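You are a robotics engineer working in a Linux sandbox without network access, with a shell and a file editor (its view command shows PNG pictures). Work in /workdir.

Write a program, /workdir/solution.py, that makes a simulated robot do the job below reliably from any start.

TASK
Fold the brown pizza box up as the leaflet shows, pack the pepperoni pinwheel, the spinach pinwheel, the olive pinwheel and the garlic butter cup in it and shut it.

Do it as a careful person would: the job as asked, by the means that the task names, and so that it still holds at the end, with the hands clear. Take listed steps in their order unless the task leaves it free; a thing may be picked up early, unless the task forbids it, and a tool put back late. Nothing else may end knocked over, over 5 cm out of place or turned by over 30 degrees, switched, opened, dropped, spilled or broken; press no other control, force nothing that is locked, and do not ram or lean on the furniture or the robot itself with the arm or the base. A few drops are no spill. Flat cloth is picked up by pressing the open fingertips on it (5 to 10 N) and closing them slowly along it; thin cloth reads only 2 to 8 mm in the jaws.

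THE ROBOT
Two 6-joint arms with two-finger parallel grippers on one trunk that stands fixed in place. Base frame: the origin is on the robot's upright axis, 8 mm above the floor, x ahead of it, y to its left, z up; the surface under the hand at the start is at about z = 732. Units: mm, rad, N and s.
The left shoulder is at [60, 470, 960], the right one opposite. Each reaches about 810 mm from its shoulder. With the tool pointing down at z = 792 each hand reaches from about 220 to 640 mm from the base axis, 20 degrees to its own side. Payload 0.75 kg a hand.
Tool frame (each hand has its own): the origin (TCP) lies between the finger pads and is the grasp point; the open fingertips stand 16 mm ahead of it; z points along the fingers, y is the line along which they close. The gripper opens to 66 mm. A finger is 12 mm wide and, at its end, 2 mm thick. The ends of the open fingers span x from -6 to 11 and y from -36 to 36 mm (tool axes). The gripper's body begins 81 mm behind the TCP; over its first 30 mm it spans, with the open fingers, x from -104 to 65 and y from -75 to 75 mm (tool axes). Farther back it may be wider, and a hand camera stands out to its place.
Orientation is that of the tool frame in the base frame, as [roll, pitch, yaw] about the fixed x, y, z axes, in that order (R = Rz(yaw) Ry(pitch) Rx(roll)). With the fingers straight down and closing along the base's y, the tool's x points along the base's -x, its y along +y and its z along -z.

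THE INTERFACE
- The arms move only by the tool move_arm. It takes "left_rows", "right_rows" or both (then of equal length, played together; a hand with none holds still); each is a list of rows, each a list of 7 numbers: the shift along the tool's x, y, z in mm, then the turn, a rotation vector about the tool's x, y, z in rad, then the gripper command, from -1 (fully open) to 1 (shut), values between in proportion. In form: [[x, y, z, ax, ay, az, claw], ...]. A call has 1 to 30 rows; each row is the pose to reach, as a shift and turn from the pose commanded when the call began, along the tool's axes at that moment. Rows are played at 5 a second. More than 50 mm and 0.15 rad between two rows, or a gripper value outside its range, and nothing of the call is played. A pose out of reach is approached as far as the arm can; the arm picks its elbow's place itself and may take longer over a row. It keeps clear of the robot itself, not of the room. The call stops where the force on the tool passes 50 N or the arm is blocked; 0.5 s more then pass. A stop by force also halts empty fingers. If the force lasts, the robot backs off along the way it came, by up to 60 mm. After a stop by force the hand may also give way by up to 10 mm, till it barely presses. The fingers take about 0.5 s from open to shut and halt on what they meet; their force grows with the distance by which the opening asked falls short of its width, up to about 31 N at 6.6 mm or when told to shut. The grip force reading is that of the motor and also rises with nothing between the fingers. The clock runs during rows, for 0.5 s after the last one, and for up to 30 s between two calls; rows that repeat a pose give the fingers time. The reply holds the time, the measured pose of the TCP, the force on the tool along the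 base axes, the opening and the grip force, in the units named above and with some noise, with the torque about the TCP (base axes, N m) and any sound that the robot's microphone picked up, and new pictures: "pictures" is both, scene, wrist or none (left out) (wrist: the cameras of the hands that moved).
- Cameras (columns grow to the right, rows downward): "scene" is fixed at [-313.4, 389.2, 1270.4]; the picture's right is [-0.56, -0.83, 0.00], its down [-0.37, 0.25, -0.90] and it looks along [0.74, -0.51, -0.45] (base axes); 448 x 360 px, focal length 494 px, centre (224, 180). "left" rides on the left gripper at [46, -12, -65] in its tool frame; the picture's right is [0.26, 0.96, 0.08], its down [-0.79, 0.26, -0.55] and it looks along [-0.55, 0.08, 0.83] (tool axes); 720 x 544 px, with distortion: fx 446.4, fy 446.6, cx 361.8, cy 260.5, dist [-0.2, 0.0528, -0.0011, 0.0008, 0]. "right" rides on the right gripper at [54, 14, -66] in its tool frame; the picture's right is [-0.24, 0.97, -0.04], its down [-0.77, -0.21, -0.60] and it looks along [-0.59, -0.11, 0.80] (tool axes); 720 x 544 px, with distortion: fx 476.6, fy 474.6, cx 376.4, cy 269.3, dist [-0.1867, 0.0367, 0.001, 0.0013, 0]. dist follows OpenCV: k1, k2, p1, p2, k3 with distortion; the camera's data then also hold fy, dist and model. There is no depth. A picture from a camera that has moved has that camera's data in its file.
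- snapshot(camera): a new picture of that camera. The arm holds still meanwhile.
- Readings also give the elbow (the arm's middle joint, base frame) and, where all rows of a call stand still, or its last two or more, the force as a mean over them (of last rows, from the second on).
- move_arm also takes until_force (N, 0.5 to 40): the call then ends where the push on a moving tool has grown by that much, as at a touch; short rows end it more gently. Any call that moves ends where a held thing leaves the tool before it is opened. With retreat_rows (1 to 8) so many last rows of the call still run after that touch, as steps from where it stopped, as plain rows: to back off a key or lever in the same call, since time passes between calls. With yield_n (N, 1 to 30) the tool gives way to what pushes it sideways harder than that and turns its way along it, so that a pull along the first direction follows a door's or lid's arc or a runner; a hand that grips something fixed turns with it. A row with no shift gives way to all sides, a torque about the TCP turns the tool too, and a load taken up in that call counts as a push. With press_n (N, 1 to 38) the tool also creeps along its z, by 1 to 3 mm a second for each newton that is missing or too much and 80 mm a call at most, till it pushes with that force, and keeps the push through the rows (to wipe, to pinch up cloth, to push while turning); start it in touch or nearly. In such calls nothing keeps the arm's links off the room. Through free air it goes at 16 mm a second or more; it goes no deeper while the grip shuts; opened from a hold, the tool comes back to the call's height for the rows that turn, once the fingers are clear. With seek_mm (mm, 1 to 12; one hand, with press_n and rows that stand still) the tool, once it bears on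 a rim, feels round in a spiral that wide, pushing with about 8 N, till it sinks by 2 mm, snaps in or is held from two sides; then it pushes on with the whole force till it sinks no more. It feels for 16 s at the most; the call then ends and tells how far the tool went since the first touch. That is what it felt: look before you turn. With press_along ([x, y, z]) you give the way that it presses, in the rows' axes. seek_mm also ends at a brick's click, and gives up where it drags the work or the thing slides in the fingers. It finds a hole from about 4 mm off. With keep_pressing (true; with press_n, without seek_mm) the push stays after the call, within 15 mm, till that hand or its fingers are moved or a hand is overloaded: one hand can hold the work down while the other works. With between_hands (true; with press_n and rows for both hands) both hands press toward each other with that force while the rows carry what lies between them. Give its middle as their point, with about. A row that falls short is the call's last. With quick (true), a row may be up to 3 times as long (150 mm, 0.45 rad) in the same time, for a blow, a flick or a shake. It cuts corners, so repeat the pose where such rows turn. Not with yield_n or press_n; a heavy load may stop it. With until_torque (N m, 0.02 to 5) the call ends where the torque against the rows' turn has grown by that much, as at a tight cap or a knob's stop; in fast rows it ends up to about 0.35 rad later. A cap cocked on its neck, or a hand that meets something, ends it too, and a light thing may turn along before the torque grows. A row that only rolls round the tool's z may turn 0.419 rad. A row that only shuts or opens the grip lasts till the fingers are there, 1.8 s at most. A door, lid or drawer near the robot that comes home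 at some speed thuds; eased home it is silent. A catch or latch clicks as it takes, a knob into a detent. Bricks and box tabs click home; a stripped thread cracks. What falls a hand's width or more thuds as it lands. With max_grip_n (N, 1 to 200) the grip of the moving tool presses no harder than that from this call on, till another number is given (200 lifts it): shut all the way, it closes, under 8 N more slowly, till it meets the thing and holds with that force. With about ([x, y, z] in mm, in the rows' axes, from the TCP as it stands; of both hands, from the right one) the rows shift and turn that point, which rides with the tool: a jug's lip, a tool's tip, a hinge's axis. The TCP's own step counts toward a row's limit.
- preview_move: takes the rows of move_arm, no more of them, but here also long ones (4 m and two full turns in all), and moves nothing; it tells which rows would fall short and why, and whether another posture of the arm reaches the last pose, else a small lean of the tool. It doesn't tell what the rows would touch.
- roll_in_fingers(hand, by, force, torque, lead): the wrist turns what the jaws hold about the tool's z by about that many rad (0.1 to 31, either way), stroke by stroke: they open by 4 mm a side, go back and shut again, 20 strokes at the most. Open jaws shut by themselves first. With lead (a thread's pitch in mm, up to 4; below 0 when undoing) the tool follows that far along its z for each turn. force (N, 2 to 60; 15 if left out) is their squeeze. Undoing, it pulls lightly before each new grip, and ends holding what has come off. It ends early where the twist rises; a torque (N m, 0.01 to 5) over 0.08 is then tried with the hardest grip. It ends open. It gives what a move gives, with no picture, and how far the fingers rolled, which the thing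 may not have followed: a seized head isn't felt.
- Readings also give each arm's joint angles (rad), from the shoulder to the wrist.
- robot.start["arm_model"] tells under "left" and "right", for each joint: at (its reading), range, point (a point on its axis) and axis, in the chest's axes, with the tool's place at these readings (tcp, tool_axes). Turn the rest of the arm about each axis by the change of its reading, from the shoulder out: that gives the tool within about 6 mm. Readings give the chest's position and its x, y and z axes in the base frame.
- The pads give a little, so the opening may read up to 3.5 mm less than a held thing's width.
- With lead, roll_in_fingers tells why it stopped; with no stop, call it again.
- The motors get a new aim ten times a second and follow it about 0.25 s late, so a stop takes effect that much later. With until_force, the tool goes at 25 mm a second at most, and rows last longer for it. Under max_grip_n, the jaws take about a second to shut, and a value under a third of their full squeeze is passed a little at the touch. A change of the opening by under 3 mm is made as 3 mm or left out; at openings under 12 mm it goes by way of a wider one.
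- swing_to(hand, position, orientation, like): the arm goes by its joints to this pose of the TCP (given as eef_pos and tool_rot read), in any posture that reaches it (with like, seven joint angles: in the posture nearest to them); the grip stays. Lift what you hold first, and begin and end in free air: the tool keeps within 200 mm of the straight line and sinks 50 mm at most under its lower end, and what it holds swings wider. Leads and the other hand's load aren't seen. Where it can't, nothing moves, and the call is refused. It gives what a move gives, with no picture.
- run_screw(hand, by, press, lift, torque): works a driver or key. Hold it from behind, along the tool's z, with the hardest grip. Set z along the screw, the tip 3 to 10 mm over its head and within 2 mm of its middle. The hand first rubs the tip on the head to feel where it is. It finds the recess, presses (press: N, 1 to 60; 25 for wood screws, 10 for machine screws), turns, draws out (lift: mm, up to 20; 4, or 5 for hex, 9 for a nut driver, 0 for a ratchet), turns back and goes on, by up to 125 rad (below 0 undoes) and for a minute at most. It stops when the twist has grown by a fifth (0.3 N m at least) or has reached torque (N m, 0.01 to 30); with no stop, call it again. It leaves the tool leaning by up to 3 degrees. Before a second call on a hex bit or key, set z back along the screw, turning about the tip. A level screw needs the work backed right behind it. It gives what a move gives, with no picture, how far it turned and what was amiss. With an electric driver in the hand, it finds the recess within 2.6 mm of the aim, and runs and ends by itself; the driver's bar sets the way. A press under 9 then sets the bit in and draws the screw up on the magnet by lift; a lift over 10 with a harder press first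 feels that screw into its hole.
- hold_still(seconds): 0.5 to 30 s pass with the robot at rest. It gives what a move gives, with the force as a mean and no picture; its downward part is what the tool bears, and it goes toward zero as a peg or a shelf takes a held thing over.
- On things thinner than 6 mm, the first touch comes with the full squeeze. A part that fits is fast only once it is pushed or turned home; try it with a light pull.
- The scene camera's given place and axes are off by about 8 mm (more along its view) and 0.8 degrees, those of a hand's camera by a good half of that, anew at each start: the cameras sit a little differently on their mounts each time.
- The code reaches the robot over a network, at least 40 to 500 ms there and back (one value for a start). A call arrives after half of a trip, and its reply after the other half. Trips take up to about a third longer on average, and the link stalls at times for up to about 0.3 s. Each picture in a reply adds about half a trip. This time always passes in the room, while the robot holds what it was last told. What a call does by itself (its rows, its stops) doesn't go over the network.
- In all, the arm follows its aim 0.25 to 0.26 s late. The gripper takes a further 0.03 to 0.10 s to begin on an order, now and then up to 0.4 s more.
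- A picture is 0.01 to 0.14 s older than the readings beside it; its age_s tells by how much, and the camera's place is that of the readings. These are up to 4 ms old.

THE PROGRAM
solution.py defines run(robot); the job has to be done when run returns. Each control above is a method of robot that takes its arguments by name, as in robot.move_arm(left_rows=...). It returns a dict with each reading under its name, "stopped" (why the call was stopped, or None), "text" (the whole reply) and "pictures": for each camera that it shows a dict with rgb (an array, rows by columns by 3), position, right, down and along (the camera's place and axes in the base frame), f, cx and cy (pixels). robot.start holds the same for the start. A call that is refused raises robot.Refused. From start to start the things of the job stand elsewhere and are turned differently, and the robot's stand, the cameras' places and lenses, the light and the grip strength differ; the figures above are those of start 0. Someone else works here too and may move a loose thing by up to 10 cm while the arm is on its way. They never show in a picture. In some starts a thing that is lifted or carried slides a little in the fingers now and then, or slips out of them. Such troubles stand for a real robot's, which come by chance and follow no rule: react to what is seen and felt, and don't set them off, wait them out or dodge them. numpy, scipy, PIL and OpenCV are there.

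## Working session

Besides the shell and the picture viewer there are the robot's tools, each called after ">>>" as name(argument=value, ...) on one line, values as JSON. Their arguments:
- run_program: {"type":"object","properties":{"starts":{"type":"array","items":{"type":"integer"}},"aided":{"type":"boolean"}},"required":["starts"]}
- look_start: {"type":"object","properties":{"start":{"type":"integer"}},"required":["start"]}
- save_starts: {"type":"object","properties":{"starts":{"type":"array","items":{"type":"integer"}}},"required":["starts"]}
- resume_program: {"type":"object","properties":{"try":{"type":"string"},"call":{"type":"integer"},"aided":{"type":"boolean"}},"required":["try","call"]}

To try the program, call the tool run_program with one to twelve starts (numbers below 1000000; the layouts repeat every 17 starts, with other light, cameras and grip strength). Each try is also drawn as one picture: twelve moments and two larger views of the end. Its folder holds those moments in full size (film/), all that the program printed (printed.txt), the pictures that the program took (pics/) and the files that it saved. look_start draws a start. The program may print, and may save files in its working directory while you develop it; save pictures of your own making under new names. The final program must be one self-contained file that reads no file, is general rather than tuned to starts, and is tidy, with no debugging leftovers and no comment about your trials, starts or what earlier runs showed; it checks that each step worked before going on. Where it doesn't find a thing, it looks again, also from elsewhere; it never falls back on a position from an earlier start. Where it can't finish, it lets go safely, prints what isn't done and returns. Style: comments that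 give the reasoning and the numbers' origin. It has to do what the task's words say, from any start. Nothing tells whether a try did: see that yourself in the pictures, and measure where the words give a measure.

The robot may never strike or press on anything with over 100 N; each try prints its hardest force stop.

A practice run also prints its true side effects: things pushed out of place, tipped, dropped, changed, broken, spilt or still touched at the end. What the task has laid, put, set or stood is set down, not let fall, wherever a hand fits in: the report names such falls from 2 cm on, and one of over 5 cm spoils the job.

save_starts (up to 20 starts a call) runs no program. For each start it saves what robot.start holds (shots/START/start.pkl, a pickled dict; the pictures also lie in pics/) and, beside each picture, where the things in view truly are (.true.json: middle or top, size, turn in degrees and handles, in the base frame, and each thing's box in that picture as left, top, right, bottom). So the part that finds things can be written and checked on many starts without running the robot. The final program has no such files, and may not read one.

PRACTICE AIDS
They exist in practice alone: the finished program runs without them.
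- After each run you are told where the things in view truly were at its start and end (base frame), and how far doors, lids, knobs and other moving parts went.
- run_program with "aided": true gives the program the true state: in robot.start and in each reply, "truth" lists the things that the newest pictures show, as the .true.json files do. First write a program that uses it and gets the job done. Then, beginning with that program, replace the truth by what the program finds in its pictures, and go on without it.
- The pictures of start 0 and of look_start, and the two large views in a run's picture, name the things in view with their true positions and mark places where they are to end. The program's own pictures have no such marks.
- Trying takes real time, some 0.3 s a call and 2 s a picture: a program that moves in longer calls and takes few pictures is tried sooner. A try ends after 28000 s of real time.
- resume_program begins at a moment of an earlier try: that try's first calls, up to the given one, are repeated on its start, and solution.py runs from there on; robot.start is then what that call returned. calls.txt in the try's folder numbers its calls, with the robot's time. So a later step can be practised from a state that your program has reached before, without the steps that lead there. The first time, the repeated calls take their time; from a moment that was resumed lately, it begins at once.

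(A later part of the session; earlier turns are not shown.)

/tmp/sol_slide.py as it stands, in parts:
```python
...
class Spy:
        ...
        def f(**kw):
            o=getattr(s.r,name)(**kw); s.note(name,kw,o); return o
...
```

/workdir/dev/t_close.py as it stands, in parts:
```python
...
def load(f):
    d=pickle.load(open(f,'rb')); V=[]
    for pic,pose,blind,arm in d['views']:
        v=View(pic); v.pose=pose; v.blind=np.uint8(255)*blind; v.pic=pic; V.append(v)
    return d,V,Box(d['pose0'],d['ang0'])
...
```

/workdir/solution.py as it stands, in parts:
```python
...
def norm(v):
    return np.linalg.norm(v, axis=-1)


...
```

>>> run_program(starts=[236,237,238,239,240,241,242,243])

```text
start 236: the program ran to its end; ended at 2143 s after 765 calls; force stops 0; side effects: none; picture: runs/098_start236/film.png
truly, at the start (base frame, mm): brown pizza box middle [348.0, -289.0, 734.0], turned 164.0 degrees; pepperoni pinwheel middle [554.0, 44.0, 742.0], turned 82.0 degrees; brown pizza box inside top [347.0, -290.0, 736.0], turned 164.0 degrees; spinach pinwheel middle [430.0, 63.0, 742.0], turned 151.0 degrees; olive pinwheel middle [469.0, -36.0, 742.0], turned 133.0 degrees; garlic butter cup middle [325.0, 100.0, 744.0], turned 145.0 degrees; brown pizza box left side middle [460.0, -321.0, 734.0], turned to 0.0 degrees (shut 90.0, open 0.0); brown pizza box left front ear middle [494.0, -203.0, 734.0], turned to -0.0 degrees (shut 90.0, open 0.0); brown pizza box left back ear middle [426.0, -438.0, 734.0], turned to 0.0 degrees (shut 90.0, open 0.0); brown pizza box front wall middle [381.0, -171.0, 734.0], turned to -0.0 degrees (shut 90.0, open 0.0); brown pizza box back wall middle [314.0, -406.0, 734.0], turned to -0.0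 degrees (shut 90.0, open 0.0); brown pizza box wall top middle [389.0, -144.0, 734.0], turned to -0.0 degrees (shut 90.0, open 0.0); brown pizza box inner wall middle [397.0, -116.0, 734.0], turned to 0.0 degrees (shut 90.0, open 0.0); brown pizza box right side middle [235.0, -256.0, 734.0], turned to 0.0 degrees (shut 90.0, open 0.0); brown pizza box right front ear middle [269.0, -139.0, 734.0], turned to -0.0 degrees (shut 90.0, open 0.0); brown pizza box right back ear middle [201.0, -373.0, 734.0], turned to 0.0 degrees (shut 90.0, open 0.0)
truly, at the end (base frame, mm): brown pizza box middle [384.0, 66.0, 734.0], turned -179.0 degrees; brown pizza box wall top middle [382.0, 160.0, 785.0], turned to 93.7 degrees (shut 90.0, open 0.0); brown pizza box front wall middle [382.0, 163.0, 760.0], turned to 89.5 degrees (shut 90.0, open 0.0); brown pizza box inner wall middle [382.0, 156.0, 760.0], turned to 85.5 degrees (shut 90.0, open 0.0); brown pizza box lid flap middle [382.0, 152.0, 758.0], turned to 87.5 degrees (shut 90.0, open 0.0); brown pizza box lid middle [384.0, 61.0, 782.0], turned to 92.6 degrees (shut 90.0, open 0.0); brown pizza box right side middle [292.0, 65.0, 760.0], turned to 89.6 degrees (shut 90.0, open 0.0); brown pizza box right lid wing middle [296.0, 62.0, 762.0], turned to 88.0 degrees (shut 90.0, open 0.0); brown pizza box left lid wing middle [471.0, 65.0, 762.0], turned to 88.5 degrees (shut 90.0, open 0.0); brown pizza box left side middle [475.0, 68.0, 760.0], turned to 89.6 degrees (shut 90.0, open 0.0); brown pizza box back wall middle [385.0, -31.0, 760.0], turned to 89.5 degrees (shut 90.0, open 0.0); pizza box leaflet middle [734.0, -409.0, 866.0], turned -107.0 degrees
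truly, parts that move: brown pizza box left side turns from 90 (shut) to 0 (open) degrees: 0 at the start, 0 to 144 on the way, 89.6 at the end; brown pizza box left front ear turns from 90 (shut) to 0 (open) degrees: -0 at the start, -21.7 to 145.5 on the way, 89.6 at the end; brown pizza box left back ear turns from 90 (shut) to 0 (open) degrees: 0 at the start, -21.7 to 157.9 on the way, 93.1 at the end; brown pizza box front wall turns from 90 (shut) to 0 (open) degrees: -0 at the start, -0 to 90.8 on the way, 89.5 at the end; brown pizza box back wall turns from 90 (shut) to 0 (open) degrees: -0 at the start, -0 to 90.6 on the way, 89.5 at the end; brown pizza box wall top turns from 90 (shut) to 0 (open) degrees: -0 at the start, -0.2 to 97.4 on the way, 93.7 at the end; brown pizza box inner wall turns from 90 (shut) to 0 (open) degrees: 0 at the start, 0 to 108 on the way, 85.5 at the end; brown pizza box right side turns from 90 (shut) to 0 (open) degrees: 0 at the start, 0 to 145.5 on the way, 89.6 at the end
The box is folded, packed and shut.

start 237: the program ran to its end; ended at 2012 s after 731 calls; force stops 0; side effects: none; picture: runs/098_start237/film.png
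truly, at the start (base frame, mm): brown pizza box middle [320.0, -168.0, 750.0], turned -178.0 degrees; pepperoni pinwheel middle [511.0, 148.0, 759.0], turned -9.0 degrees; brown pizza box inside top [320.0, -170.0, 751.0], turned -178.0 degrees; spinach pinwheel middle [319.0, 66.0, 759.0], turned -29.0 degrees; olive pinwheel middle [441.0, 13.0, 759.0], turned -143.0 degrees; garlic butter cup middle [423.0, 157.0, 759.0], turned 50.0 degrees; brown pizza box inner wall middle [314.0, 12.0, 750.0], turned to 0.0 degrees (shut 90.0, open 0.0); brown pizza box wall top middle [315.0, -17.0, 750.0], turned to -0.0 degrees (shut 90.0, open 0.0); brown pizza box front wall middle [316.0, -46.0, 750.0], turned to -0.0 degrees (shut 90.0, open 0.0); brown pizza box left front ear middle [433.0, -41.0, 750.0], turned to -0.0 degrees (shut 90.0, open 0.0); brown pizza box right side middle [203.0, -172.0, 750.0], turned to 0.0 degrees (shut 90.0, open 0.0); brown pizza box back wall middle [325.0, -290.0, 750.0], turned to -0.0 degrees (shut 90.0, open 0.0); brown pizza box left side middle [437.0, -164.0, 750.0], turned to 0.0 degrees (shut 90.0, open 0.0); brown pizza box right back ear middle [208.0, -294.0, 750.0], turned to 0.0 degrees (shut 90.0, open 0.0); brown pizza box left back ear middle [442.0, -285.0, 750.0], turned to 0.0 degrees (shut 90.0, open 0.0); brown pizza box lid middle [329.0, -407.0, 750.0], turned to 0.0 degrees (shut 90.0, open 0.0)
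truly, at the end (base frame, mm): brown pizza box middle [375.0, 66.0, 750.0], turned 179.0 degrees; brown pizza box wall top middle [376.0, 159.0, 801.0], turned to 93.3 degrees (shut 90.0, open 0.0); brown pizza box front wall middle [376.0, 163.0, 776.0], turned to 89.5 degrees (shut 90.0, open 0.0); brown pizza box lid flap middle [376.0, 151.0, 783.0], turned to 88.1 degrees (shut 90.0, open 0.0); brown pizza box inner wall middle [376.0, 155.0, 775.0], turned to 85.9 degrees (shut 90.0, open 0.0); brown pizza box lid middle [375.0, 59.0, 803.0], turned to 91.4 degrees (shut 90.0, open 0.0); pizza box leaflet middle [632.0, -273.0, 881.0], turned -92.0 degrees; brown pizza box right lid wing middle [288.0, 63.0, 783.0], turned to 90.0 degrees (shut 90.0, open 0.0); brown pizza box right side middle [283.0, 67.0, 776.0], turned to 89.7 degrees (shut 90.0, open 0.0); brown pizza box left lid wing middle [461.0, 61.0, 783.0], turned to 91.1 degrees (shut 90.0, open 0.0); brown pizza box left side middle [466.0, 65.0, 776.0], turned to 89.6 degrees (shut 90.0, open 0.0); brown pizza box back wall middle [374.0, -32.0, 776.0], turned to 87.5 degrees (shut 90.0, open 0.0)
truly, parts that move: brown pizza box inner wall turns from 90 (shut) to 0 (open) degrees: 0 at the start, -0.1 to 110.4 on the way, 85.9 at the end; brown pizza box wall top turns from 90 (shut) to 0 (open) degrees: -0 at the start, -0.1 to 98 on the way, 93.3 at the end; brown pizza box front wall turns from 90 (shut) to 0 (open) degrees: -0 at the start, -0 to 90.6 on the way, 89.5 at the end; brown pizza box left front ear turns from 90 (shut) to 0 (open) degrees: -0 at the start, -27.1 to 147.1 on the way, 89.6 at the end; brown pizza box right side turns from 90 (shut) to 0 (open) degrees: 0 at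 the start, 0 to 145.3 on the way, 89.7 at the end; brown pizza box back wall turns from 90 (shut) to 0 (open) degrees: -0 at the start, -0 to 90.7 on the way, 87.5 at the end; brown pizza box left side turns from 90 (shut) to 0 (open) degrees: 0 at the start, 0 to 145.9 on the way, 89.6 at the end; brown pizza box right back ear turns from 90 (shut) to 0 (open) degrees: 0 at the start, -25.3 to 160.7 on the way, 89.9 at the end
The box is folded, packed and shut.

start 238: the program ran to its end; ended at 2115 s after 722 calls; force stops 0; side effects: none; picture: runs/098_start238/film.png
truly, at the start (base frame, mm): brown pizza box middle [339.0, -142.0, 733.0], turned 172.0 degrees; pepperoni pinwheel middle [563.0, 156.0, 742.0], turned 90.0 degrees; brown pizza box inside top [338.0, -143.0, 735.0], turned 172.0 degrees; spinach pinwheel middle [252.0, 210.0, 742.0], turned 18.0 degrees; olive pinwheel middle [236.0, 105.0, 742.0], turned 31.0 degrees; garlic butter cup middle [390.0, 123.0, 743.0], turned -80.0 degrees; brown pizza box front wall middle [356.0, -21.0, 733.0], turned to -0.0 degrees (shut 90.0, open 0.0); brown pizza box right side middle [223.0, -125.0, 733.0], turned to 0.0 degrees (shut 90.0, open 0.0); brown pizza box wall top middle [360.0, 8.0, 733.0], turned to -0.0 degrees (shut 90.0, open 0.0); brown pizza box left side middle [455.0, -158.0, 733.0], turned to 0.0 degrees (shut 90.0, open 0.0); brown pizza box right front ear middle [240.0, -4.0, 733.0], turned to -0.0 degrees (shut 90.0, open 0.0); brown pizza box inner wall middle [364.0, 36.0, 733.0], turned to 0.0 degrees (shut 90.0, open 0.0); brown pizza box back wall middle [321.0, -263.0, 733.0], turned to -0.0 degrees (shut 90.0, open 0.0); brown pizza box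 left front ear middle [472.0, -37.0, 733.0], turned to -0.0 degrees (shut 90.0, open 0.0); brown pizza box right back ear middle [206.0, -246.0, 733.0], turned to 0.0 degrees (shut 90.0, open 0.0); brown pizza box left back ear middle [437.0, -279.0, 733.0], turned to 0.0 degrees (shut 90.0, open 0.0)
truly, at the end (base frame, mm): brown pizza box middle [385.0, 66.0, 733.0], turned -179.0 degrees; brown pizza box wall top middle [383.0, 159.0, 784.0], turned to 93.6 degrees (shut 90.0, open 0.0); brown pizza box front wall middle [383.0, 163.0, 759.0], turned to 89.5 degrees (shut 90.0, open 0.0); brown pizza box lid flap middle [384.0, 151.0, 765.0], turned to 87.6 degrees (shut 90.0, open 0.0); brown pizza box inner wall middle [384.0, 155.0, 759.0], turned to 85.6 degrees (shut 90.0, open 0.0); brown pizza box lid middle [386.0, 59.0, 785.0], turned to 92.0 degrees (shut 90.0, open 0.0); brown pizza box right lid wing middle [298.0, 60.0, 765.0], turned to 89.4 degrees (shut 90.0, open 0.0); brown pizza box right side middle [294.0, 64.0, 759.0], turned to 89.6 degrees (shut 90.0, open 0.0); brown pizza box left lid wing middle [472.0, 64.0, 765.0], turned to 90.9 degrees (shut 90.0, open 0.0); brown pizza box left side middle [477.0, 68.0, 759.0], turned to 89.6 degrees (shut 90.0, open 0.0); brown pizza box back wall middle [388.0, -32.0, 759.0], turned to 87.5 degrees (shut 90.0, open 0.0)
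truly, parts that move: brown pizza box front wall turns from 90 (shut) to 0 (open) degrees: -0 at the start, -0 to 91 on the way, 89.5 at the end; brown pizza box right side turns from 90 (shut) to 0 (open) degrees: 0 at the start, 0 to 143.7 on the way, 89.6 at the end; brown pizza box wall top turns from 90 (shut) to 0 (open) degrees: -0 at the start, -0.2 to 97.3 on the way, 93.6 at the end; brown pizza box left side turns from 90 (shut) to 0 (open) degrees: 0 at the start, 0 to 143.2 on the way, 89.6 at the end; brown pizza box right front ear turns from 90 (shut) to 0 (open) degrees: -0 at the start, -21.1 to 148.9 on the way, 89.6 at the end; brown pizza box inner wall turns from 90 (shut) to 0 (open) degrees: 0 at the start, -0.1 to 109.5 on the way, 85.6 at the end; brown pizza box back wall turns from 90 (shut) to 0 (open) degrees: -0 at the start, -0.1 to 90.6 on the way, 87.5 at the end; brown pizza box left front ear turns from 90 (shut) to 0 (open) degrees: -0 at the start, -19 to 148.3 on the way, 89.6 at the end
The box is folded, packed and shut.

start 239: the program ran to its end; ended at 1950 s after 764 calls; force stops 0; side effects: none; picture: runs/098_start239/film.png
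truly, at the start (base frame, mm): brown pizza box middle [345.0, -270.0, 751.0], turned 179.0 degrees; pepperoni pinwheel middle [613.0, -96.0, 760.0], turned 67.0 degrees; brown pizza box inside top [345.0, -272.0, 753.0], turned 179.0 degrees; spinach pinwheel middle [459.0, 129.0, 760.0], turned -42.0 degrees; olive pinwheel middle [411.0, -7.0, 760.0], turned -5.0 degrees; garlic butter cup middle [283.0, -8.0, 760.0], turned 86.0 degrees; brown pizza box inner wall middle [348.0, -91.0, 751.0], turned to 0.0 degrees (shut 90.0, open 0.0); brown pizza box left side middle [462.0, -272.0, 751.0], turned to 0.0 degrees (shut 90.0, open 0.0); brown pizza box left back ear middle [459.0, -394.0, 751.0], turned to 0.0 degrees (shut 90.0, open 0.0); brown pizza box wall top middle [348.0, -119.0, 751.0], turned to -0.0 degrees (shut 90.0, open 0.0); brown pizza box back wall middle [342.0, -392.0, 751.0], turned to -0.0 degrees (shut 90.0, open 0.0); brown pizza box front wall middle [347.0, -148.0, 751.0], turned to -0.0 degrees (shut 90.0, open 0.0); brown pizza box left front ear middle [464.0, -150.0, 751.0], turned to -0.0 degrees (shut 90.0, open 0.0); brown pizza box left lid wing middle [447.0, -515.0, 751.0], turned to 0.0 degrees (shut 90.0, open 0.0); brown pizza box right front ear middle [230.0, -145.0, 751.0], turned to -0.0 degrees (shut 90.0, open 0.0); brown pizza box lid middle [340.0, -509.0, 751.0], turned to 0.0 degrees (shut 90.0, open 0.0)
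truly, at the end (base frame, mm): brown pizza box wall top middle [388.0, 156.0, 802.0], turned to 92.6 degrees (shut 90.0, open 0.0); brown pizza box front wall middle [388.0, 159.0, 777.0], turned to 89.5 degrees (shut 90.0, open 0.0); brown pizza box inner wall middle [388.0, 152.0, 777.0], turned to 86.6 degrees (shut 90.0, open 0.0); brown pizza box lid flap middle [388.0, 148.0, 775.0], turned to 87.5 degrees (shut 90.0, open 0.0); brown pizza box lid middle [388.0, 57.0, 799.0], turned to 92.6 degrees (shut 90.0, open 0.0); brown pizza box right side middle [296.0, 62.0, 777.0], turned to 89.5 degrees (shut 90.0, open 0.0); brown pizza box right lid wing middle [301.0, 59.0, 779.0], turned to 90.5 degrees (shut 90.0, open 0.0); brown pizza box left side middle [480.0, 63.0, 777.0], turned to 89.5 degrees (shut 90.0, open 0.0); brown pizza box back wall middle [388.0, -34.0, 777.0], turned to 89.4 degrees (shut 90.0, open 0.0); pizza box leaflet middle [711.0, -353.0, 883.0], turned -92.0 degrees
truly, parts that move: brown pizza box inner wall turns from 90 (shut) to 0 (open) degrees: 0 at the start, -0.1 to 108 on the way, 86.6 at the end; brown pizza box left side turns from 90 (shut) to 0 (open) degrees: 0 at the start, 0 to 142.9 on the way, 89.5 at the end; brown pizza box left back ear turns from 90 (shut) to 0 (open) degrees: 0 at the start, -18.7 to 158.9 on the way, 90.4 at the end; brown pizza box wall top turns from 90 (shut) to 0 (open) degrees: -0 at the start, -0.1 to 97.6 on the way, 92.6 at the end; brown pizza box back wall turns from 90 (shut) to 0 (open) degrees: -0 at the start, -0.1 to 90.6 on the way, 89.4 at the end; brown pizza box front wall turns from 90 (shut) to 0 (open) degrees: -0 at the start, -0 to 91 on the way, 89.5 at the end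; brown pizza box left front ear turns from 90 (shut) to 0 (open) degrees: -0 at the start, -18.7 to 147.6 on the way, 89.6 at the end; brown pizza box left lid wing turns from 90 (shut) to 0 (open) degrees: 0 at the start, 0 to 154.3 on the way, 92.2 at the end
The box is folded, packed and shut.

start 240: the program ran to its end; ended at 2032 s after 736 calls; force stops 0; side effects: none; picture: runs/098_start240/film.png
truly, at the start (base frame, mm): brown pizza box middle [401.0, -199.0, 733.0], turned -171.0 degrees; pepperoni pinwheel middle [393.0, 88.0, 742.0], turned 67.0 degrees; brown pizza box inside top [401.0, -201.0, 735.0], turned -171.0 degrees; spinach pinwheel middle [531.0, 28.0, 742.0], turned -34.0 degrees; olive pinwheel middle [521.0, 147.0, 742.0], turned -123.0 degrees; garlic butter cup middle [300.0, 163.0, 742.0], turned -142.0 degrees; brown pizza box right side middle [285.0, -217.0, 733.0], turned to 0.0 degrees (shut 90.0, open 0.0); brown pizza box right front ear middle [266.0, -96.0, 733.0], turned to -0.0 degrees (shut 90.0, open 0.0); brown pizza box front wall middle [382.0, -78.0, 733.0], turned to -0.0 degrees (shut 90.0, open 0.0); brown pizza box wall top middle [377.0, -50.0, 733.0], turned to -0.0 degrees (shut 90.0, open 0.0); brown pizza box inner wall middle [373.0, -22.0, 733.0], turned to 0.0 degrees (shut 90.0, open 0.0); brown pizza box right back ear middle [305.0, -338.0, 733.0], turned to 0.0 degrees (shut 90.0, open 0.0); brown pizza box back wall middle [420.0, -320.0, 733.0], turned to -0.0 degrees (shut 90.0, open 0.0); brown pizza box left side middle [517.0, -180.0, 733.0], turned to 0.0 degrees (shut 90.0, open 0.0); brown pizza box left front ear middle [497.0, -59.0, 733.0], turned to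 -0.0 degrees (shut 90.0, open 0.0); brown pizza box left back ear middle [536.0, -301.0, 733.0], turned to 0.0 degrees (shut 90.0, open 0.0)
truly, at the end (base frame, mm): brown pizza box middle [387.0, 63.0, 733.0], turned -180.0 degrees; brown pizza box wall top middle [386.0, 157.0, 784.0], turned to 92.4 degrees (shut 90.0, open 0.0); brown pizza box front wall middle [386.0, 160.0, 759.0], turned to 89.5 degrees (shut 90.0, open 0.0); brown pizza box lid flap middle [386.0, 149.0, 766.0], turned to 88.2 degrees (shut 90.0, open 0.0); brown pizza box inner wall middle [386.0, 153.0, 759.0], turned to 86.8 degrees (shut 90.0, open 0.0); brown pizza box lid middle [387.0, 56.0, 786.0], turned to 91.4 degrees (shut 90.0, open 0.0); brown pizza box right lid wing middle [300.0, 60.0, 766.0], turned to 89.8 degrees (shut 90.0, open 0.0); brown pizza box right side middle [295.0, 63.0, 759.0], turned to 89.6 degrees (shut 90.0, open 0.0); brown pizza box left lid wing middle [473.0, 61.0, 766.0], turned to 92.7 degrees (shut 90.0, open 0.0); brown pizza box left side middle [478.0, 64.0, 759.0], turned to 89.6 degrees (shut 90.0, open 0.0); brown pizza box back wall middle [387.0, -34.0, 759.0], turned to 87.7 degrees (shut 90.0, open 0.0); pizza box leaflet middle [749.0, -165.0, 864.0], turned -85.0 degrees
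truly, parts that move: brown pizza box right side turns from 90 (shut) to 0 (open) degrees: 0 at the start, 0 to 145.1 on the way, 89.6 at the end; brown pizza box right front ear turns from 90 (shut) to 0 (open) degrees: -0 at the start, -24.8 to 147.7 on the way, 89.6 at the end; brown pizza box front wall turns from 90 (shut) to 0 (open) degrees: -0 at the start, -0 to 90.6 on the way, 89.5 at the end; brown pizza box wall top turns from 90 (shut) to 0 (open) degrees: -0 at the start, -0.1 to 97.4 on the way, 92.4 at the end; brown pizza box inner wall turns from 90 (shut) to 0 (open) degrees: 0 at the start, -0.1 to 110 on the way, 86.8 at the end; brown pizza box right back ear turns from 90 (shut) to 0 (open) degrees: 0 at the start, -24.8 to 162.6 on the way, 92 at the end; brown pizza box back wall turns from 90 (shut) to 0 (open) degrees: -0 at the start, -0.1 to 90.6 on the way, 87.7 at the end; brown pizza box left side turns from 90 (shut) to 0 (open) degrees: 0 at the start, 0 to 145.7 on the way, 89.6 at the end
The box is folded, packed and shut.

start 241: the program ran to its end; ended at 1936 s after 731 calls; force stops 0; side effects: none; picture: runs/098_start241/film.png
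truly, at the start (base frame, mm): brown pizza box middle [360.0, -194.0, 741.0], turned 173.0 degrees; pepperoni pinwheel middle [554.0, -16.0, 750.0], turned 12.0 degrees; brown pizza box inside top [360.0, -196.0, 743.0], turned 173.0 degrees; spinach pinwheel middle [535.0, 82.0, 750.0], turned -54.0 degrees; olive pinwheel middle [447.0, 56.0, 750.0], turned -76.0 degrees; garlic butter cup middle [286.0, 87.0, 751.0], turned -168.0 degrees; brown pizza box inner wall middle [383.0, -16.0, 741.0], turned to 0.0 degrees (shut 90.0, open 0.0); brown pizza box wall top middle [379.0, -44.0, 741.0], turned to -0.0 degrees (shut 90.0, open 0.0); brown pizza box right front ear middle [260.0, -58.0, 741.0], turned to -0.0 degrees (shut 90.0, open 0.0); brown pizza box front wall middle [376.0, -73.0, 741.0], turned to -0.0 degrees (shut 90.0, open 0.0); brown pizza box left front ear middle [492.0, -87.0, 741.0], turned to -0.0 degrees (shut 90.0, open 0.0); brown pizza box right side middle [244.0, -179.0, 741.0], turned to 0.0 degrees (shut 90.0, open 0.0); brown pizza box right back ear middle [229.0, -300.0, 741.0], turned to 0.0 degrees (shut 90.0, open 0.0); brown pizza box back wall middle [345.0, -316.0, 741.0], turned to -0.0 degrees (shut 90.0, open 0.0); brown pizza box left side middle [476.0, -209.0, 741.0], turned to 0.0 degrees (shut 90.0, open 0.0); brown pizza box left back ear middle [461.0, -330.0, 741.0], turned to 0.0 degrees (shut 90.0, open 0.0)
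truly, at the end (base frame, mm): brown pizza box middle [389.0, 65.0, 741.0], turned -179.0 degrees; brown pizza box wall top middle [387.0, 158.0, 792.0], turned to 92.0 degrees (shut 90.0, open 0.0); brown pizza box front wall middle [387.0, 161.0, 767.0], turned to 89.4 degrees (shut 90.0, open 0.0); brown pizza box lid flap middle [388.0, 150.0, 775.0], turned to 88.2 degrees (shut 90.0, open 0.0); brown pizza box inner wall middle [387.0, 154.0, 767.0], turned to 87.2 degrees (shut 90.0, open 0.0); pizza box leaflet middle [648.0, -302.0, 872.0], turned -87.0 degrees; brown pizza box lid middle [389.0, 57.0, 794.0], turned to 91.3 degrees (shut 90.0, open 0.0); brown pizza box right lid wing middle [303.0, 60.0, 774.0], turned to 91.8 degrees (shut 90.0, open 0.0); brown pizza box right side middle [297.0, 63.0, 767.0], turned to 89.5 degrees (shut 90.0, open 0.0); brown pizza box left lid wing middle [475.0, 63.0, 774.0], turned to 93.4 degrees (shut 90.0, open 0.0); brown pizza box left side middle [481.0, 66.0, 767.0], turned to 89.5 degrees (shut 90.0, open 0.0); brown pizza box back wall middle [390.0, -33.0, 767.0], turned to 87.5 degrees (shut 90.0, open 0.0)
truly, parts that move: brown pizza box inner wall turns from 90 (shut) to 0 (open) degrees: 0 at the start, -0.1 to 111.4 on the way, 87.2 at the end; brown pizza box wall top turns from 90 (shut) to 0 (open) degrees: -0 at the start, -0.1 to 97.7 on the way, 92 at the end; brown pizza box right front ear turns from 90 (shut) to 0 (open) degrees: -0 at the start, -18.6 to 148.5 on the way, 89.6 at the end; brown pizza box front wall turns from 90 (shut) to 0 (open) degrees: -0 at the start, -0 to 91.6 on the way, 89.4 at the end; brown pizza box left front ear turns from 90 (shut) to 0 (open) degrees: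 -0 at the start, -14 to 147.2 on the way, 89.6 at the end; brown pizza box right side turns from 90 (shut) to 0 (open) degrees: 0 at the start, 0 to 142.8 on the way, 89.5 at the end; brown pizza box right back ear turns from 90 (shut) to 0 (open) degrees: 0 at the start, -18.5 to 159.6 on the way, 90.1 at the end; brown pizza box back wall turns from 90 (shut) to 0 (open) degrees: -0 at the start, -0 to 90.6 on the way, 87.5 at the end
The box is folded, packed and shut.

start 242: the program ran to its end; ended at 1880 s after 721 calls; force stops 0; side effects: none; picture: runs/098_start242/film.png
truly, at the start (base frame, mm): brown pizza box middle [421.0, -136.0, 745.0], turned -170.0 degrees; pepperoni pinwheel middle [293.0, 83.0, 753.0], turned 144.0 degrees; brown pizza box inside top [421.0, -138.0, 747.0], turned -170.0 degrees; spinach pinwheel middle [373.0, 191.0, 753.0], turned 77.0 degrees; olive pinwheel middle [643.0, 177.0, 753.0], turned -59.0 degrees; garlic butter cup middle [454.0, 172.0, 754.0], turned -47.0 degrees; brown pizza box right side middle [306.0, -156.0, 745.0], turned to 0.0 degrees (shut 90.0, open 0.0); brown pizza box right front ear middle [285.0, -35.0, 745.0], turned to -0.0 degrees (shut 90.0, open 0.0); brown pizza box right back ear middle [326.0, -276.0, 745.0], turned to 0.0 degrees (shut 90.0, open 0.0); brown pizza box front wall middle [401.0, -16.0, 745.0], turned to -0.0 degrees (shut 90.0, open 0.0); brown pizza box back wall middle [442.0, -257.0, 745.0], turned to -0.0 degrees (shut 90.0, open 0.0); brown pizza box wall top middle [396.0, 13.0, 745.0], turned to -0.0 degrees (shut 90.0, open 0.0); brown pizza box inner wall middle [391.0, 41.0, 745.0], turned to 0.0 degrees (shut 90.0, open 0.0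); brown pizza box left side middle [537.0, -117.0, 745.0], turned to 0.0 degrees (shut 90.0, open 0.0); brown pizza box left front ear middle [516.0, 4.0, 745.0], turned to -0.0 degrees (shut 90.0, open 0.0); brown pizza box right lid wing middle [356.0, -394.0, 745.0], turned to 0.0 degrees (shut 90.0, open 0.0)
truly, at the end (base frame, mm): brown pizza box middle [387.0, 67.0, 745.0], turned -180.0 degrees; brown pizza box wall top middle [386.0, 161.0, 796.0], turned to 92.4 degrees (shut 90.0, open 0.0); brown pizza box front wall middle [386.0, 164.0, 771.0], turned to 89.5 degrees (shut 90.0, open 0.0); brown pizza box inner wall middle [386.0, 157.0, 771.0], turned to 86.8 degrees (shut 90.0, open 0.0); brown pizza box lid flap middle [386.0, 153.0, 768.0], turned to 86.3 degrees (shut 90.0, open 0.0); brown pizza box lid middle [387.0, 61.0, 793.0], turned to 93.6 degrees (shut 90.0, open 0.0); brown pizza box right side middle [295.0, 67.0, 771.0], turned to 89.6 degrees (shut 90.0, open 0.0); brown pizza box right lid wing middle [299.0, 64.0, 773.0], turned to 88.0 degrees (shut 90.0, open 0.0); brown pizza box left side middle [478.0, 67.0, 771.0], turned to 89.6 degrees (shut 90.0, open 0.0); brown pizza box left lid wing middle [474.0, 64.0, 773.0], turned to 88.5 degrees (shut 90.0, open 0.0); brown pizza box back wall middle [387.0, -30.0, 771.0], turned to 88.5 degrees (shut 90.0, open 0.0); pizza box leaflet middle [705.0, -113.0, 876.0], turned -81.0 degrees
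truly, parts that move: brown pizza box right side turns from 90 (shut) to 0 (open) degrees: 0 at the start, 0 to 146 on the way, 89.6 at the end; brown pizza box right front ear turns from 90 (shut) to 0 (open) degrees: -0 at the start, -27.4 to 148.6 on the way, 89.6 at the end; brown pizza box right back ear turns from 90 (shut) to 0 (open) degrees: 0 at the start, -27.4 to 159.1 on the way, 90.6 at the end; brown pizza box front wall turns from 90 (shut) to 0 (open) degrees: -0 at the start, -0 to 90.6 on the way, 89.5 at the end; brown pizza box back wall turns from 90 (shut) to 0 (open) degrees: -0 at the start, -0 to 90.6 on the way, 88.5 at the end; brown pizza box wall top turns from 90 (shut) to 0 (open) degrees: -0 at the start, -0.2 to 98.3 on the way, 92.4 at the end; brown pizza box inner wall turns from 90 (shut) to 0 (open) degrees: 0 at the start, -0.1 to 107.1 on the way, 86.8 at the end; brown pizza box left side turns from 90 (shut) to 0 (open) degrees: 0 at the start, 0 to 146.7 on the way, 89.6 at the end
The box is folded, packed and shut.

start 243: the program ran to its end; ended at 2053 s after 728 calls; force stops 0; side effects: none; picture: runs/098_start243/film.png
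truly, at the start (base frame, mm): brown pizza box middle [326.0, -90.0, 751.0], turned -173.0 degrees; pepperoni pinwheel middle [278.0, 136.0, 760.0], turned 138.0 degrees; brown pizza box inside top [326.0, -92.0, 753.0], turned -173.0 degrees; spinach pinwheel middle [554.0, 134.0, 760.0], turned -94.0 degrees; olive pinwheel middle [535.0, -58.0, 760.0], turned 17.0 degrees; garlic butter cup middle [529.0, 31.0, 760.0], turned -4.0 degrees; brown pizza box inner wall middle [306.0, 88.0, 751.0], turned to 0.0 degrees (shut 90.0, open 0.0); brown pizza box wall top middle [309.0, 60.0, 751.0], turned to -0.0 degrees (shut 90.0, open 0.0); brown pizza box left front ear middle [428.0, 45.0, 751.0], turned to -0.0 degrees (shut 90.0, open 0.0); brown pizza box front wall middle [312.0, 31.0, 751.0], turned to -0.0 degrees (shut 90.0, open 0.0); brown pizza box right side middle [210.0, -104.0, 751.0], turned to -0.0 degrees (shut 90.0, open 0.0); brown pizza box right back ear middle [224.0, -225.0, 751.0], turned to 0.0 degrees (shut 90.0, open 0.0); brown pizza box back wall middle [340.0, -212.0, 751.0], turned to -0.0 degrees (shut 90.0, open 0.0); brown pizza box right front ear middle [196.0, 18.0, 751.0], turned to -0.0 degrees (shut 90.0, open 0.0); brown pizza box left side middle [442.0, -77.0, 751.0], turned to 0.0 degrees (shut 90.0, open 0.0); brown pizza box left back ear middle [456.0, -198.0, 751.0], turned to 0.0 degrees (shut 90.0, open 0.0)
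truly, at the end (base frame, mm): brown pizza box middle [389.0, 63.0, 751.0], turned 179.0 degrees; brown pizza box wall top middle [391.0, 157.0, 802.0], turned to 92.5 degrees (shut 90.0, open 0.0); brown pizza box front wall middle [391.0, 160.0, 777.0], turned to 89.5 degrees (shut 90.0, open 0.0); brown pizza box inner wall middle [390.0, 153.0, 777.0], turned to 86.7 degrees (shut 90.0, open 0.0); brown pizza box lid flap middle [390.0, 149.0, 775.0], turned to 87.0 degrees (shut 90.0, open 0.0); brown pizza box lid middle [388.0, 57.0, 799.0], turned to 93.0 degrees (shut 90.0, open 0.0); brown pizza box right side middle [297.0, 65.0, 777.0], turned to 89.7 degrees (shut 90.0, open 0.0); brown pizza box right lid wing middle [302.0, 62.0, 779.0], turned to 90.1 degrees (shut 90.0, open 0.0); brown pizza box left lid wing middle [475.0, 58.0, 779.0], turned to 91.6 degrees (shut 90.0, open 0.0); brown pizza box left side middle [480.0, 61.0, 777.0], turned to 89.6 degrees (shut 90.0, open 0.0); brown pizza box back wall middle [387.0, -34.0, 777.0], turned to 89.1 degrees (shut 90.0, open 0.0)
truly, parts that move: brown pizza box inner wall turns from 90 (shut) to 0 (open) degrees: 0 at the start, -0.1 to 109.3 on the way, 86.7 at the end; brown pizza box wall top turns from 90 (shut) to 0 (open) degrees: -0 at the start, -0.1 to 98.2 on the way, 92.5 at the end; brown pizza box left front ear turns from 90 (shut) to 0 (open) degrees: -0 at the start, -27.9 to 146.6 on the way, 89.6 at the end; brown pizza box front wall turns from 90 (shut) to 0 (open) degrees: -0 at the start, -0 to 90.5 on the way, 89.5 at the end; brown pizza box right side turns from 90 (shut) to 0 (open) degrees: -0 at the start, -0 to 145.4 on the way, 89.7 at the end; brown pizza box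 right back ear turns from 90 (shut) to 0 (open) degrees: 0 at the start, -25.9 to 159.7 on the way, 94.3 at the end; brown pizza box back wall turns from 90 (shut) to 0 (open) degrees: -0 at the start, -0.1 to 90.6 on the way, 89.1 at the end; brown pizza box right front ear turns from 90 (shut) to 0 (open) degrees: -0 at the start, -25.9 to 148.5 on the way, 89.6 at the end
The box is folded, packed and shut.
```

```bash
cd /workdir && md5sum solution.py; ./ends 098; cat > dev/t_count.py <<'E'
"""Counts, per unaided try, the close looks at food (one per grasp) from the pictures' camera data."""
import glob,json,sys,numpy as np,cv2
for d in sorted(sum((glob.glob(f'/workdir/runs/{p}*') for p in sys.argv[1:]),[])):
    F=sorted(glob.glob(d+'/pics/*t.json'),key=lambda f:int(f.split('/')[-1].split('_')[0])); P=[json.load(open(f)) for f in F]
    N=[int(f.split('/')[-1].split('_')[0]) for f in F]; out=[]
    for i in range(1,len(F)):
        a,b=np.array(P[i-1]['position']),np.array(P[i]['position'])
        if N[i]-N[i-1]<=3 and F[i][-9:]==F[i-1][-9:] and 30<a[2]-b[2]<90 and np.linalg.norm((a-b)[:2])<70 and b[2]<880: out.append(N[i])
    print(d[-3:],len(out),out)
E
python3 dev/t_count.py 097 098
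```

```text
b1626e6c52d76dce449f1c1fff8996e1  solution.py
228 8 [55, 73, 90, 106, 776, 793, 809, 825]
229 8 [45, 63, 80, 97, 729, 745, 761, 778]
230 8 [82, 98, 114, 130, 743, 760, 776, 792]
231 8 [45, 63, 80, 97, 695, 712, 728, 744]
232 8 [46, 64, 81, 97, 737, 754, 770, 786]
233 8 [49, 74, 91, 108, 770, 787, 803, 819]
234 10 [45, 63, 80, 97, 111, 695, 708, 724, 740, 757]
235 9 [46, 64, 82, 99, 115, 725, 741, 758, 774]
236 8 [51, 68, 85, 102, 741, 758, 774, 790]
237 8 [45, 63, 80, 97, 710, 726, 742, 759]
238 8 [51, 75, 92, 109, 702, 718, 735, 751]
239 9 [49, 67, 84, 100, 117, 736, 752, 775, 791]
240 8 [50, 68, 85, 101, 715, 731, 747, 764]
241 8 [45, 63, 80, 97, 710, 727, 743, 759]
242 8 [47, 64, 81, 98, 700, 716, 732, 748]
243 10 [45, 63, 81, 98, 114, 694, 710, 723, 739, 755]
```

View /workdir/v/sheet.png

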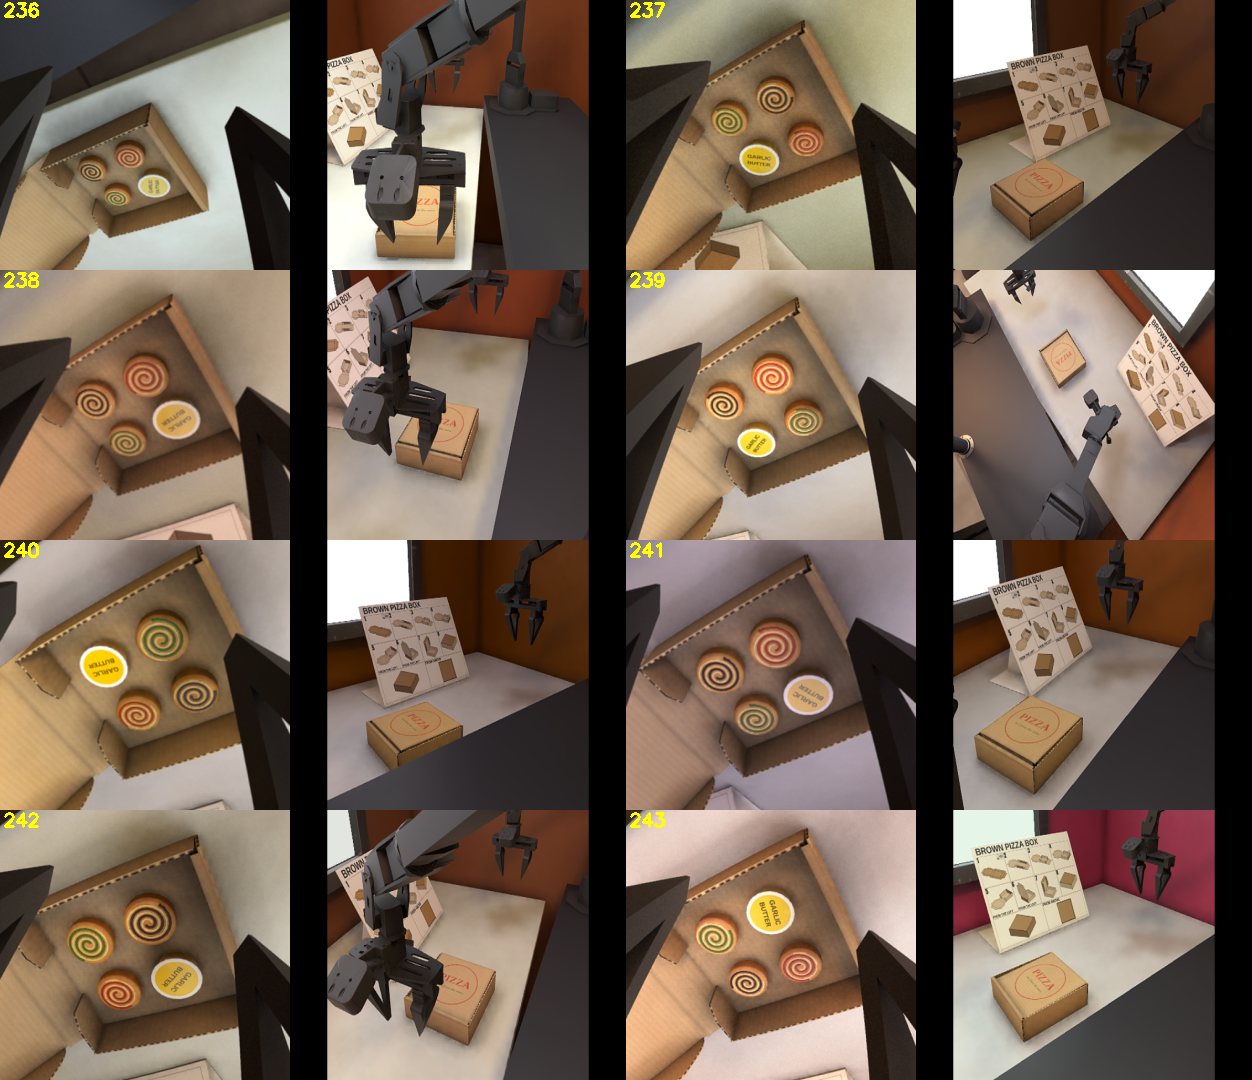

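```bash
cd /workdir && python3 - <<'E'
import glob,cv2,numpy as np
rows=[]
for run,lo,hi in (('097_start234',95,112),('097_start234',693,709),('098_start243',96,115),('098_start243',708,724)):
    F=[f for f in sorted(glob.glob(f'runs/{run}/pics/*.png')) if lo<=int(f.split('/')[-1].split('_')[0])<=hi][:5]
    ims=[]
    for f in F:
        im=cv2.resize(cv2.imread(f),(250,189),interpolation=cv2.INTER_AREA); cv2.putText(im,run[-3:]+' '+f.split('/')[-1][:-4],(3,14),0,.45,(0,255,255),1); ims.append(im)
    while len(ims)<5: ims.append(0*ims[0])
    rows.append(np.hstack(ims))
cv2.imwrite('v/extra_grasps.png',np.vstack(rows))
for run,ns in (('097_start235',(46,64,82,99,115)),('098_start239',(49,67,84,100,117)),('098_start243',(45,63,81,98,114)),('097_start234',(45,63,80,97,111))):
    print(run,[glob.glob(f'runs/{run}/pics/{n:03d}_*.png')[0].split('/')[-1] for n in ns])
E
grep -n -i "start [0-9]\|run [0-9]\|trial\|truth\|debug\|pickle\|open(" solution.py; grep -n "print(" solution.py; sed -n 1,32p solution.py
```

```text
097_start235 ['046_left.png', '064_left.png', '082_right.png', '099_left.png', '115_left.png']
098_start239 ['049_left.png', '067_left.png', '084_left.png', '100_right.png', '117_left.png']
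098_start243 ['045_left.png', '063_left.png', '081_right.png', '098_left.png', '114_left.png']
097_start234 ['045_left.png', '063_left.png', '080_left.png', '097_left.png', '111_left.png']
1910:            print(f"Stopped: {trouble}. Not done: {', '.join(name for name, _, _ in steps[index:])}.")
1912:    print("The box is folded, packed and shut.")
"""Folds the pizza box, packs the three pinwheels and the cup in it and shuts it.

The order is the leaflet's: sides, ears, front wall, inner wall with its tabs, back wall, wings and flap, lid.
One hand presses the box on the table while the other folds. Neither reaches all round the blank, so both slide
it to a good place before each fold; the food is first put aside to make room for that.

Three things shape the program:
- The joints are soft and their readings are off by degrees. So arms and cameras are first calibrated on the flat
  blank, and every move is planned in joint angles, with a lead for sag, friction and the force that is wanted.
- The box is followed as a model of hinged panels, fitted to the edges in the hands' pictures. That finds it again
  when it has moved, and tells after each fold whether it holds.
- Card springs back, so each crease is bent well past its angle and kept there for some seconds.

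Lengths are in mm, speeds in mm/s and forces in N. Joint angles are in rad, other angles in degrees.
"""
import itertools
import re
from contextlib import suppress
from functools import partial

import cv2
import numpy as np
from scipy.optimize import least_squares
from scipy.spatial.transform import Rotation

HANDS = ("left", "right")
X, Y, Z = np.eye(3)
LEVEL = X + Y  # as a factor, it drops the height


class Failed(Exception):
    """A step could not be finished; the text says which."""
```

View /workdir/v/extra_grasps.png

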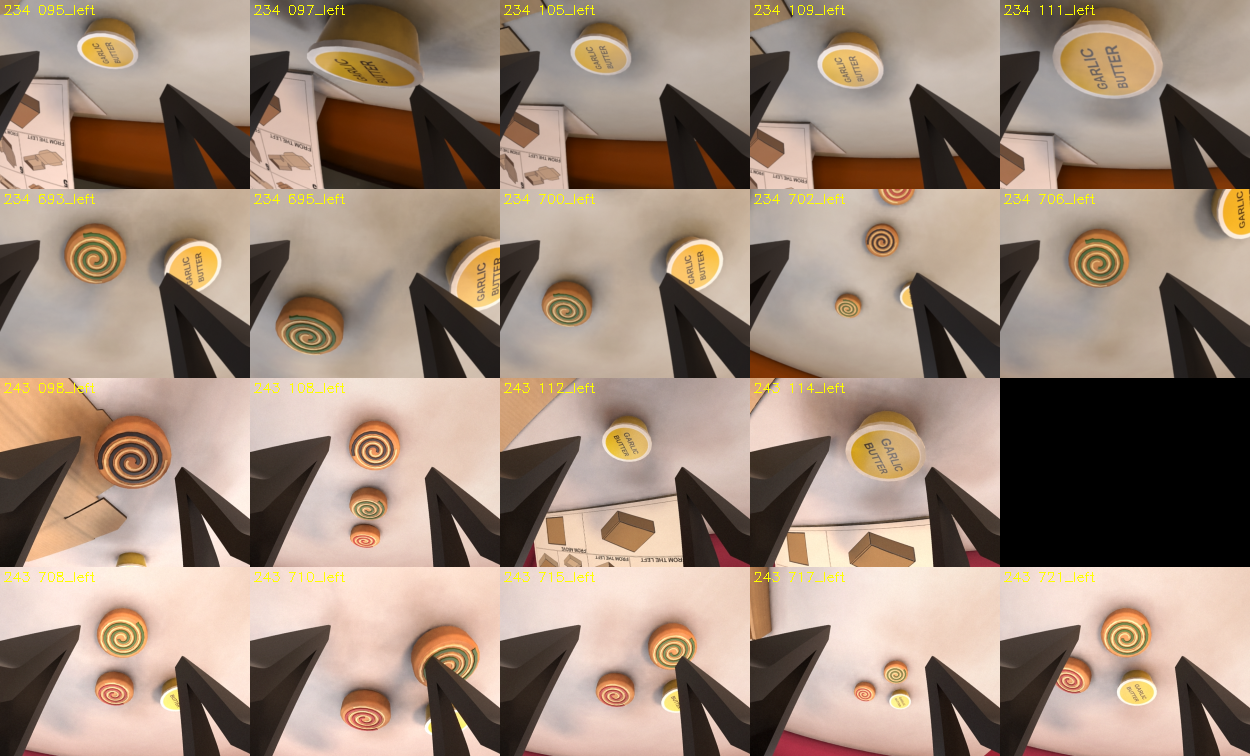

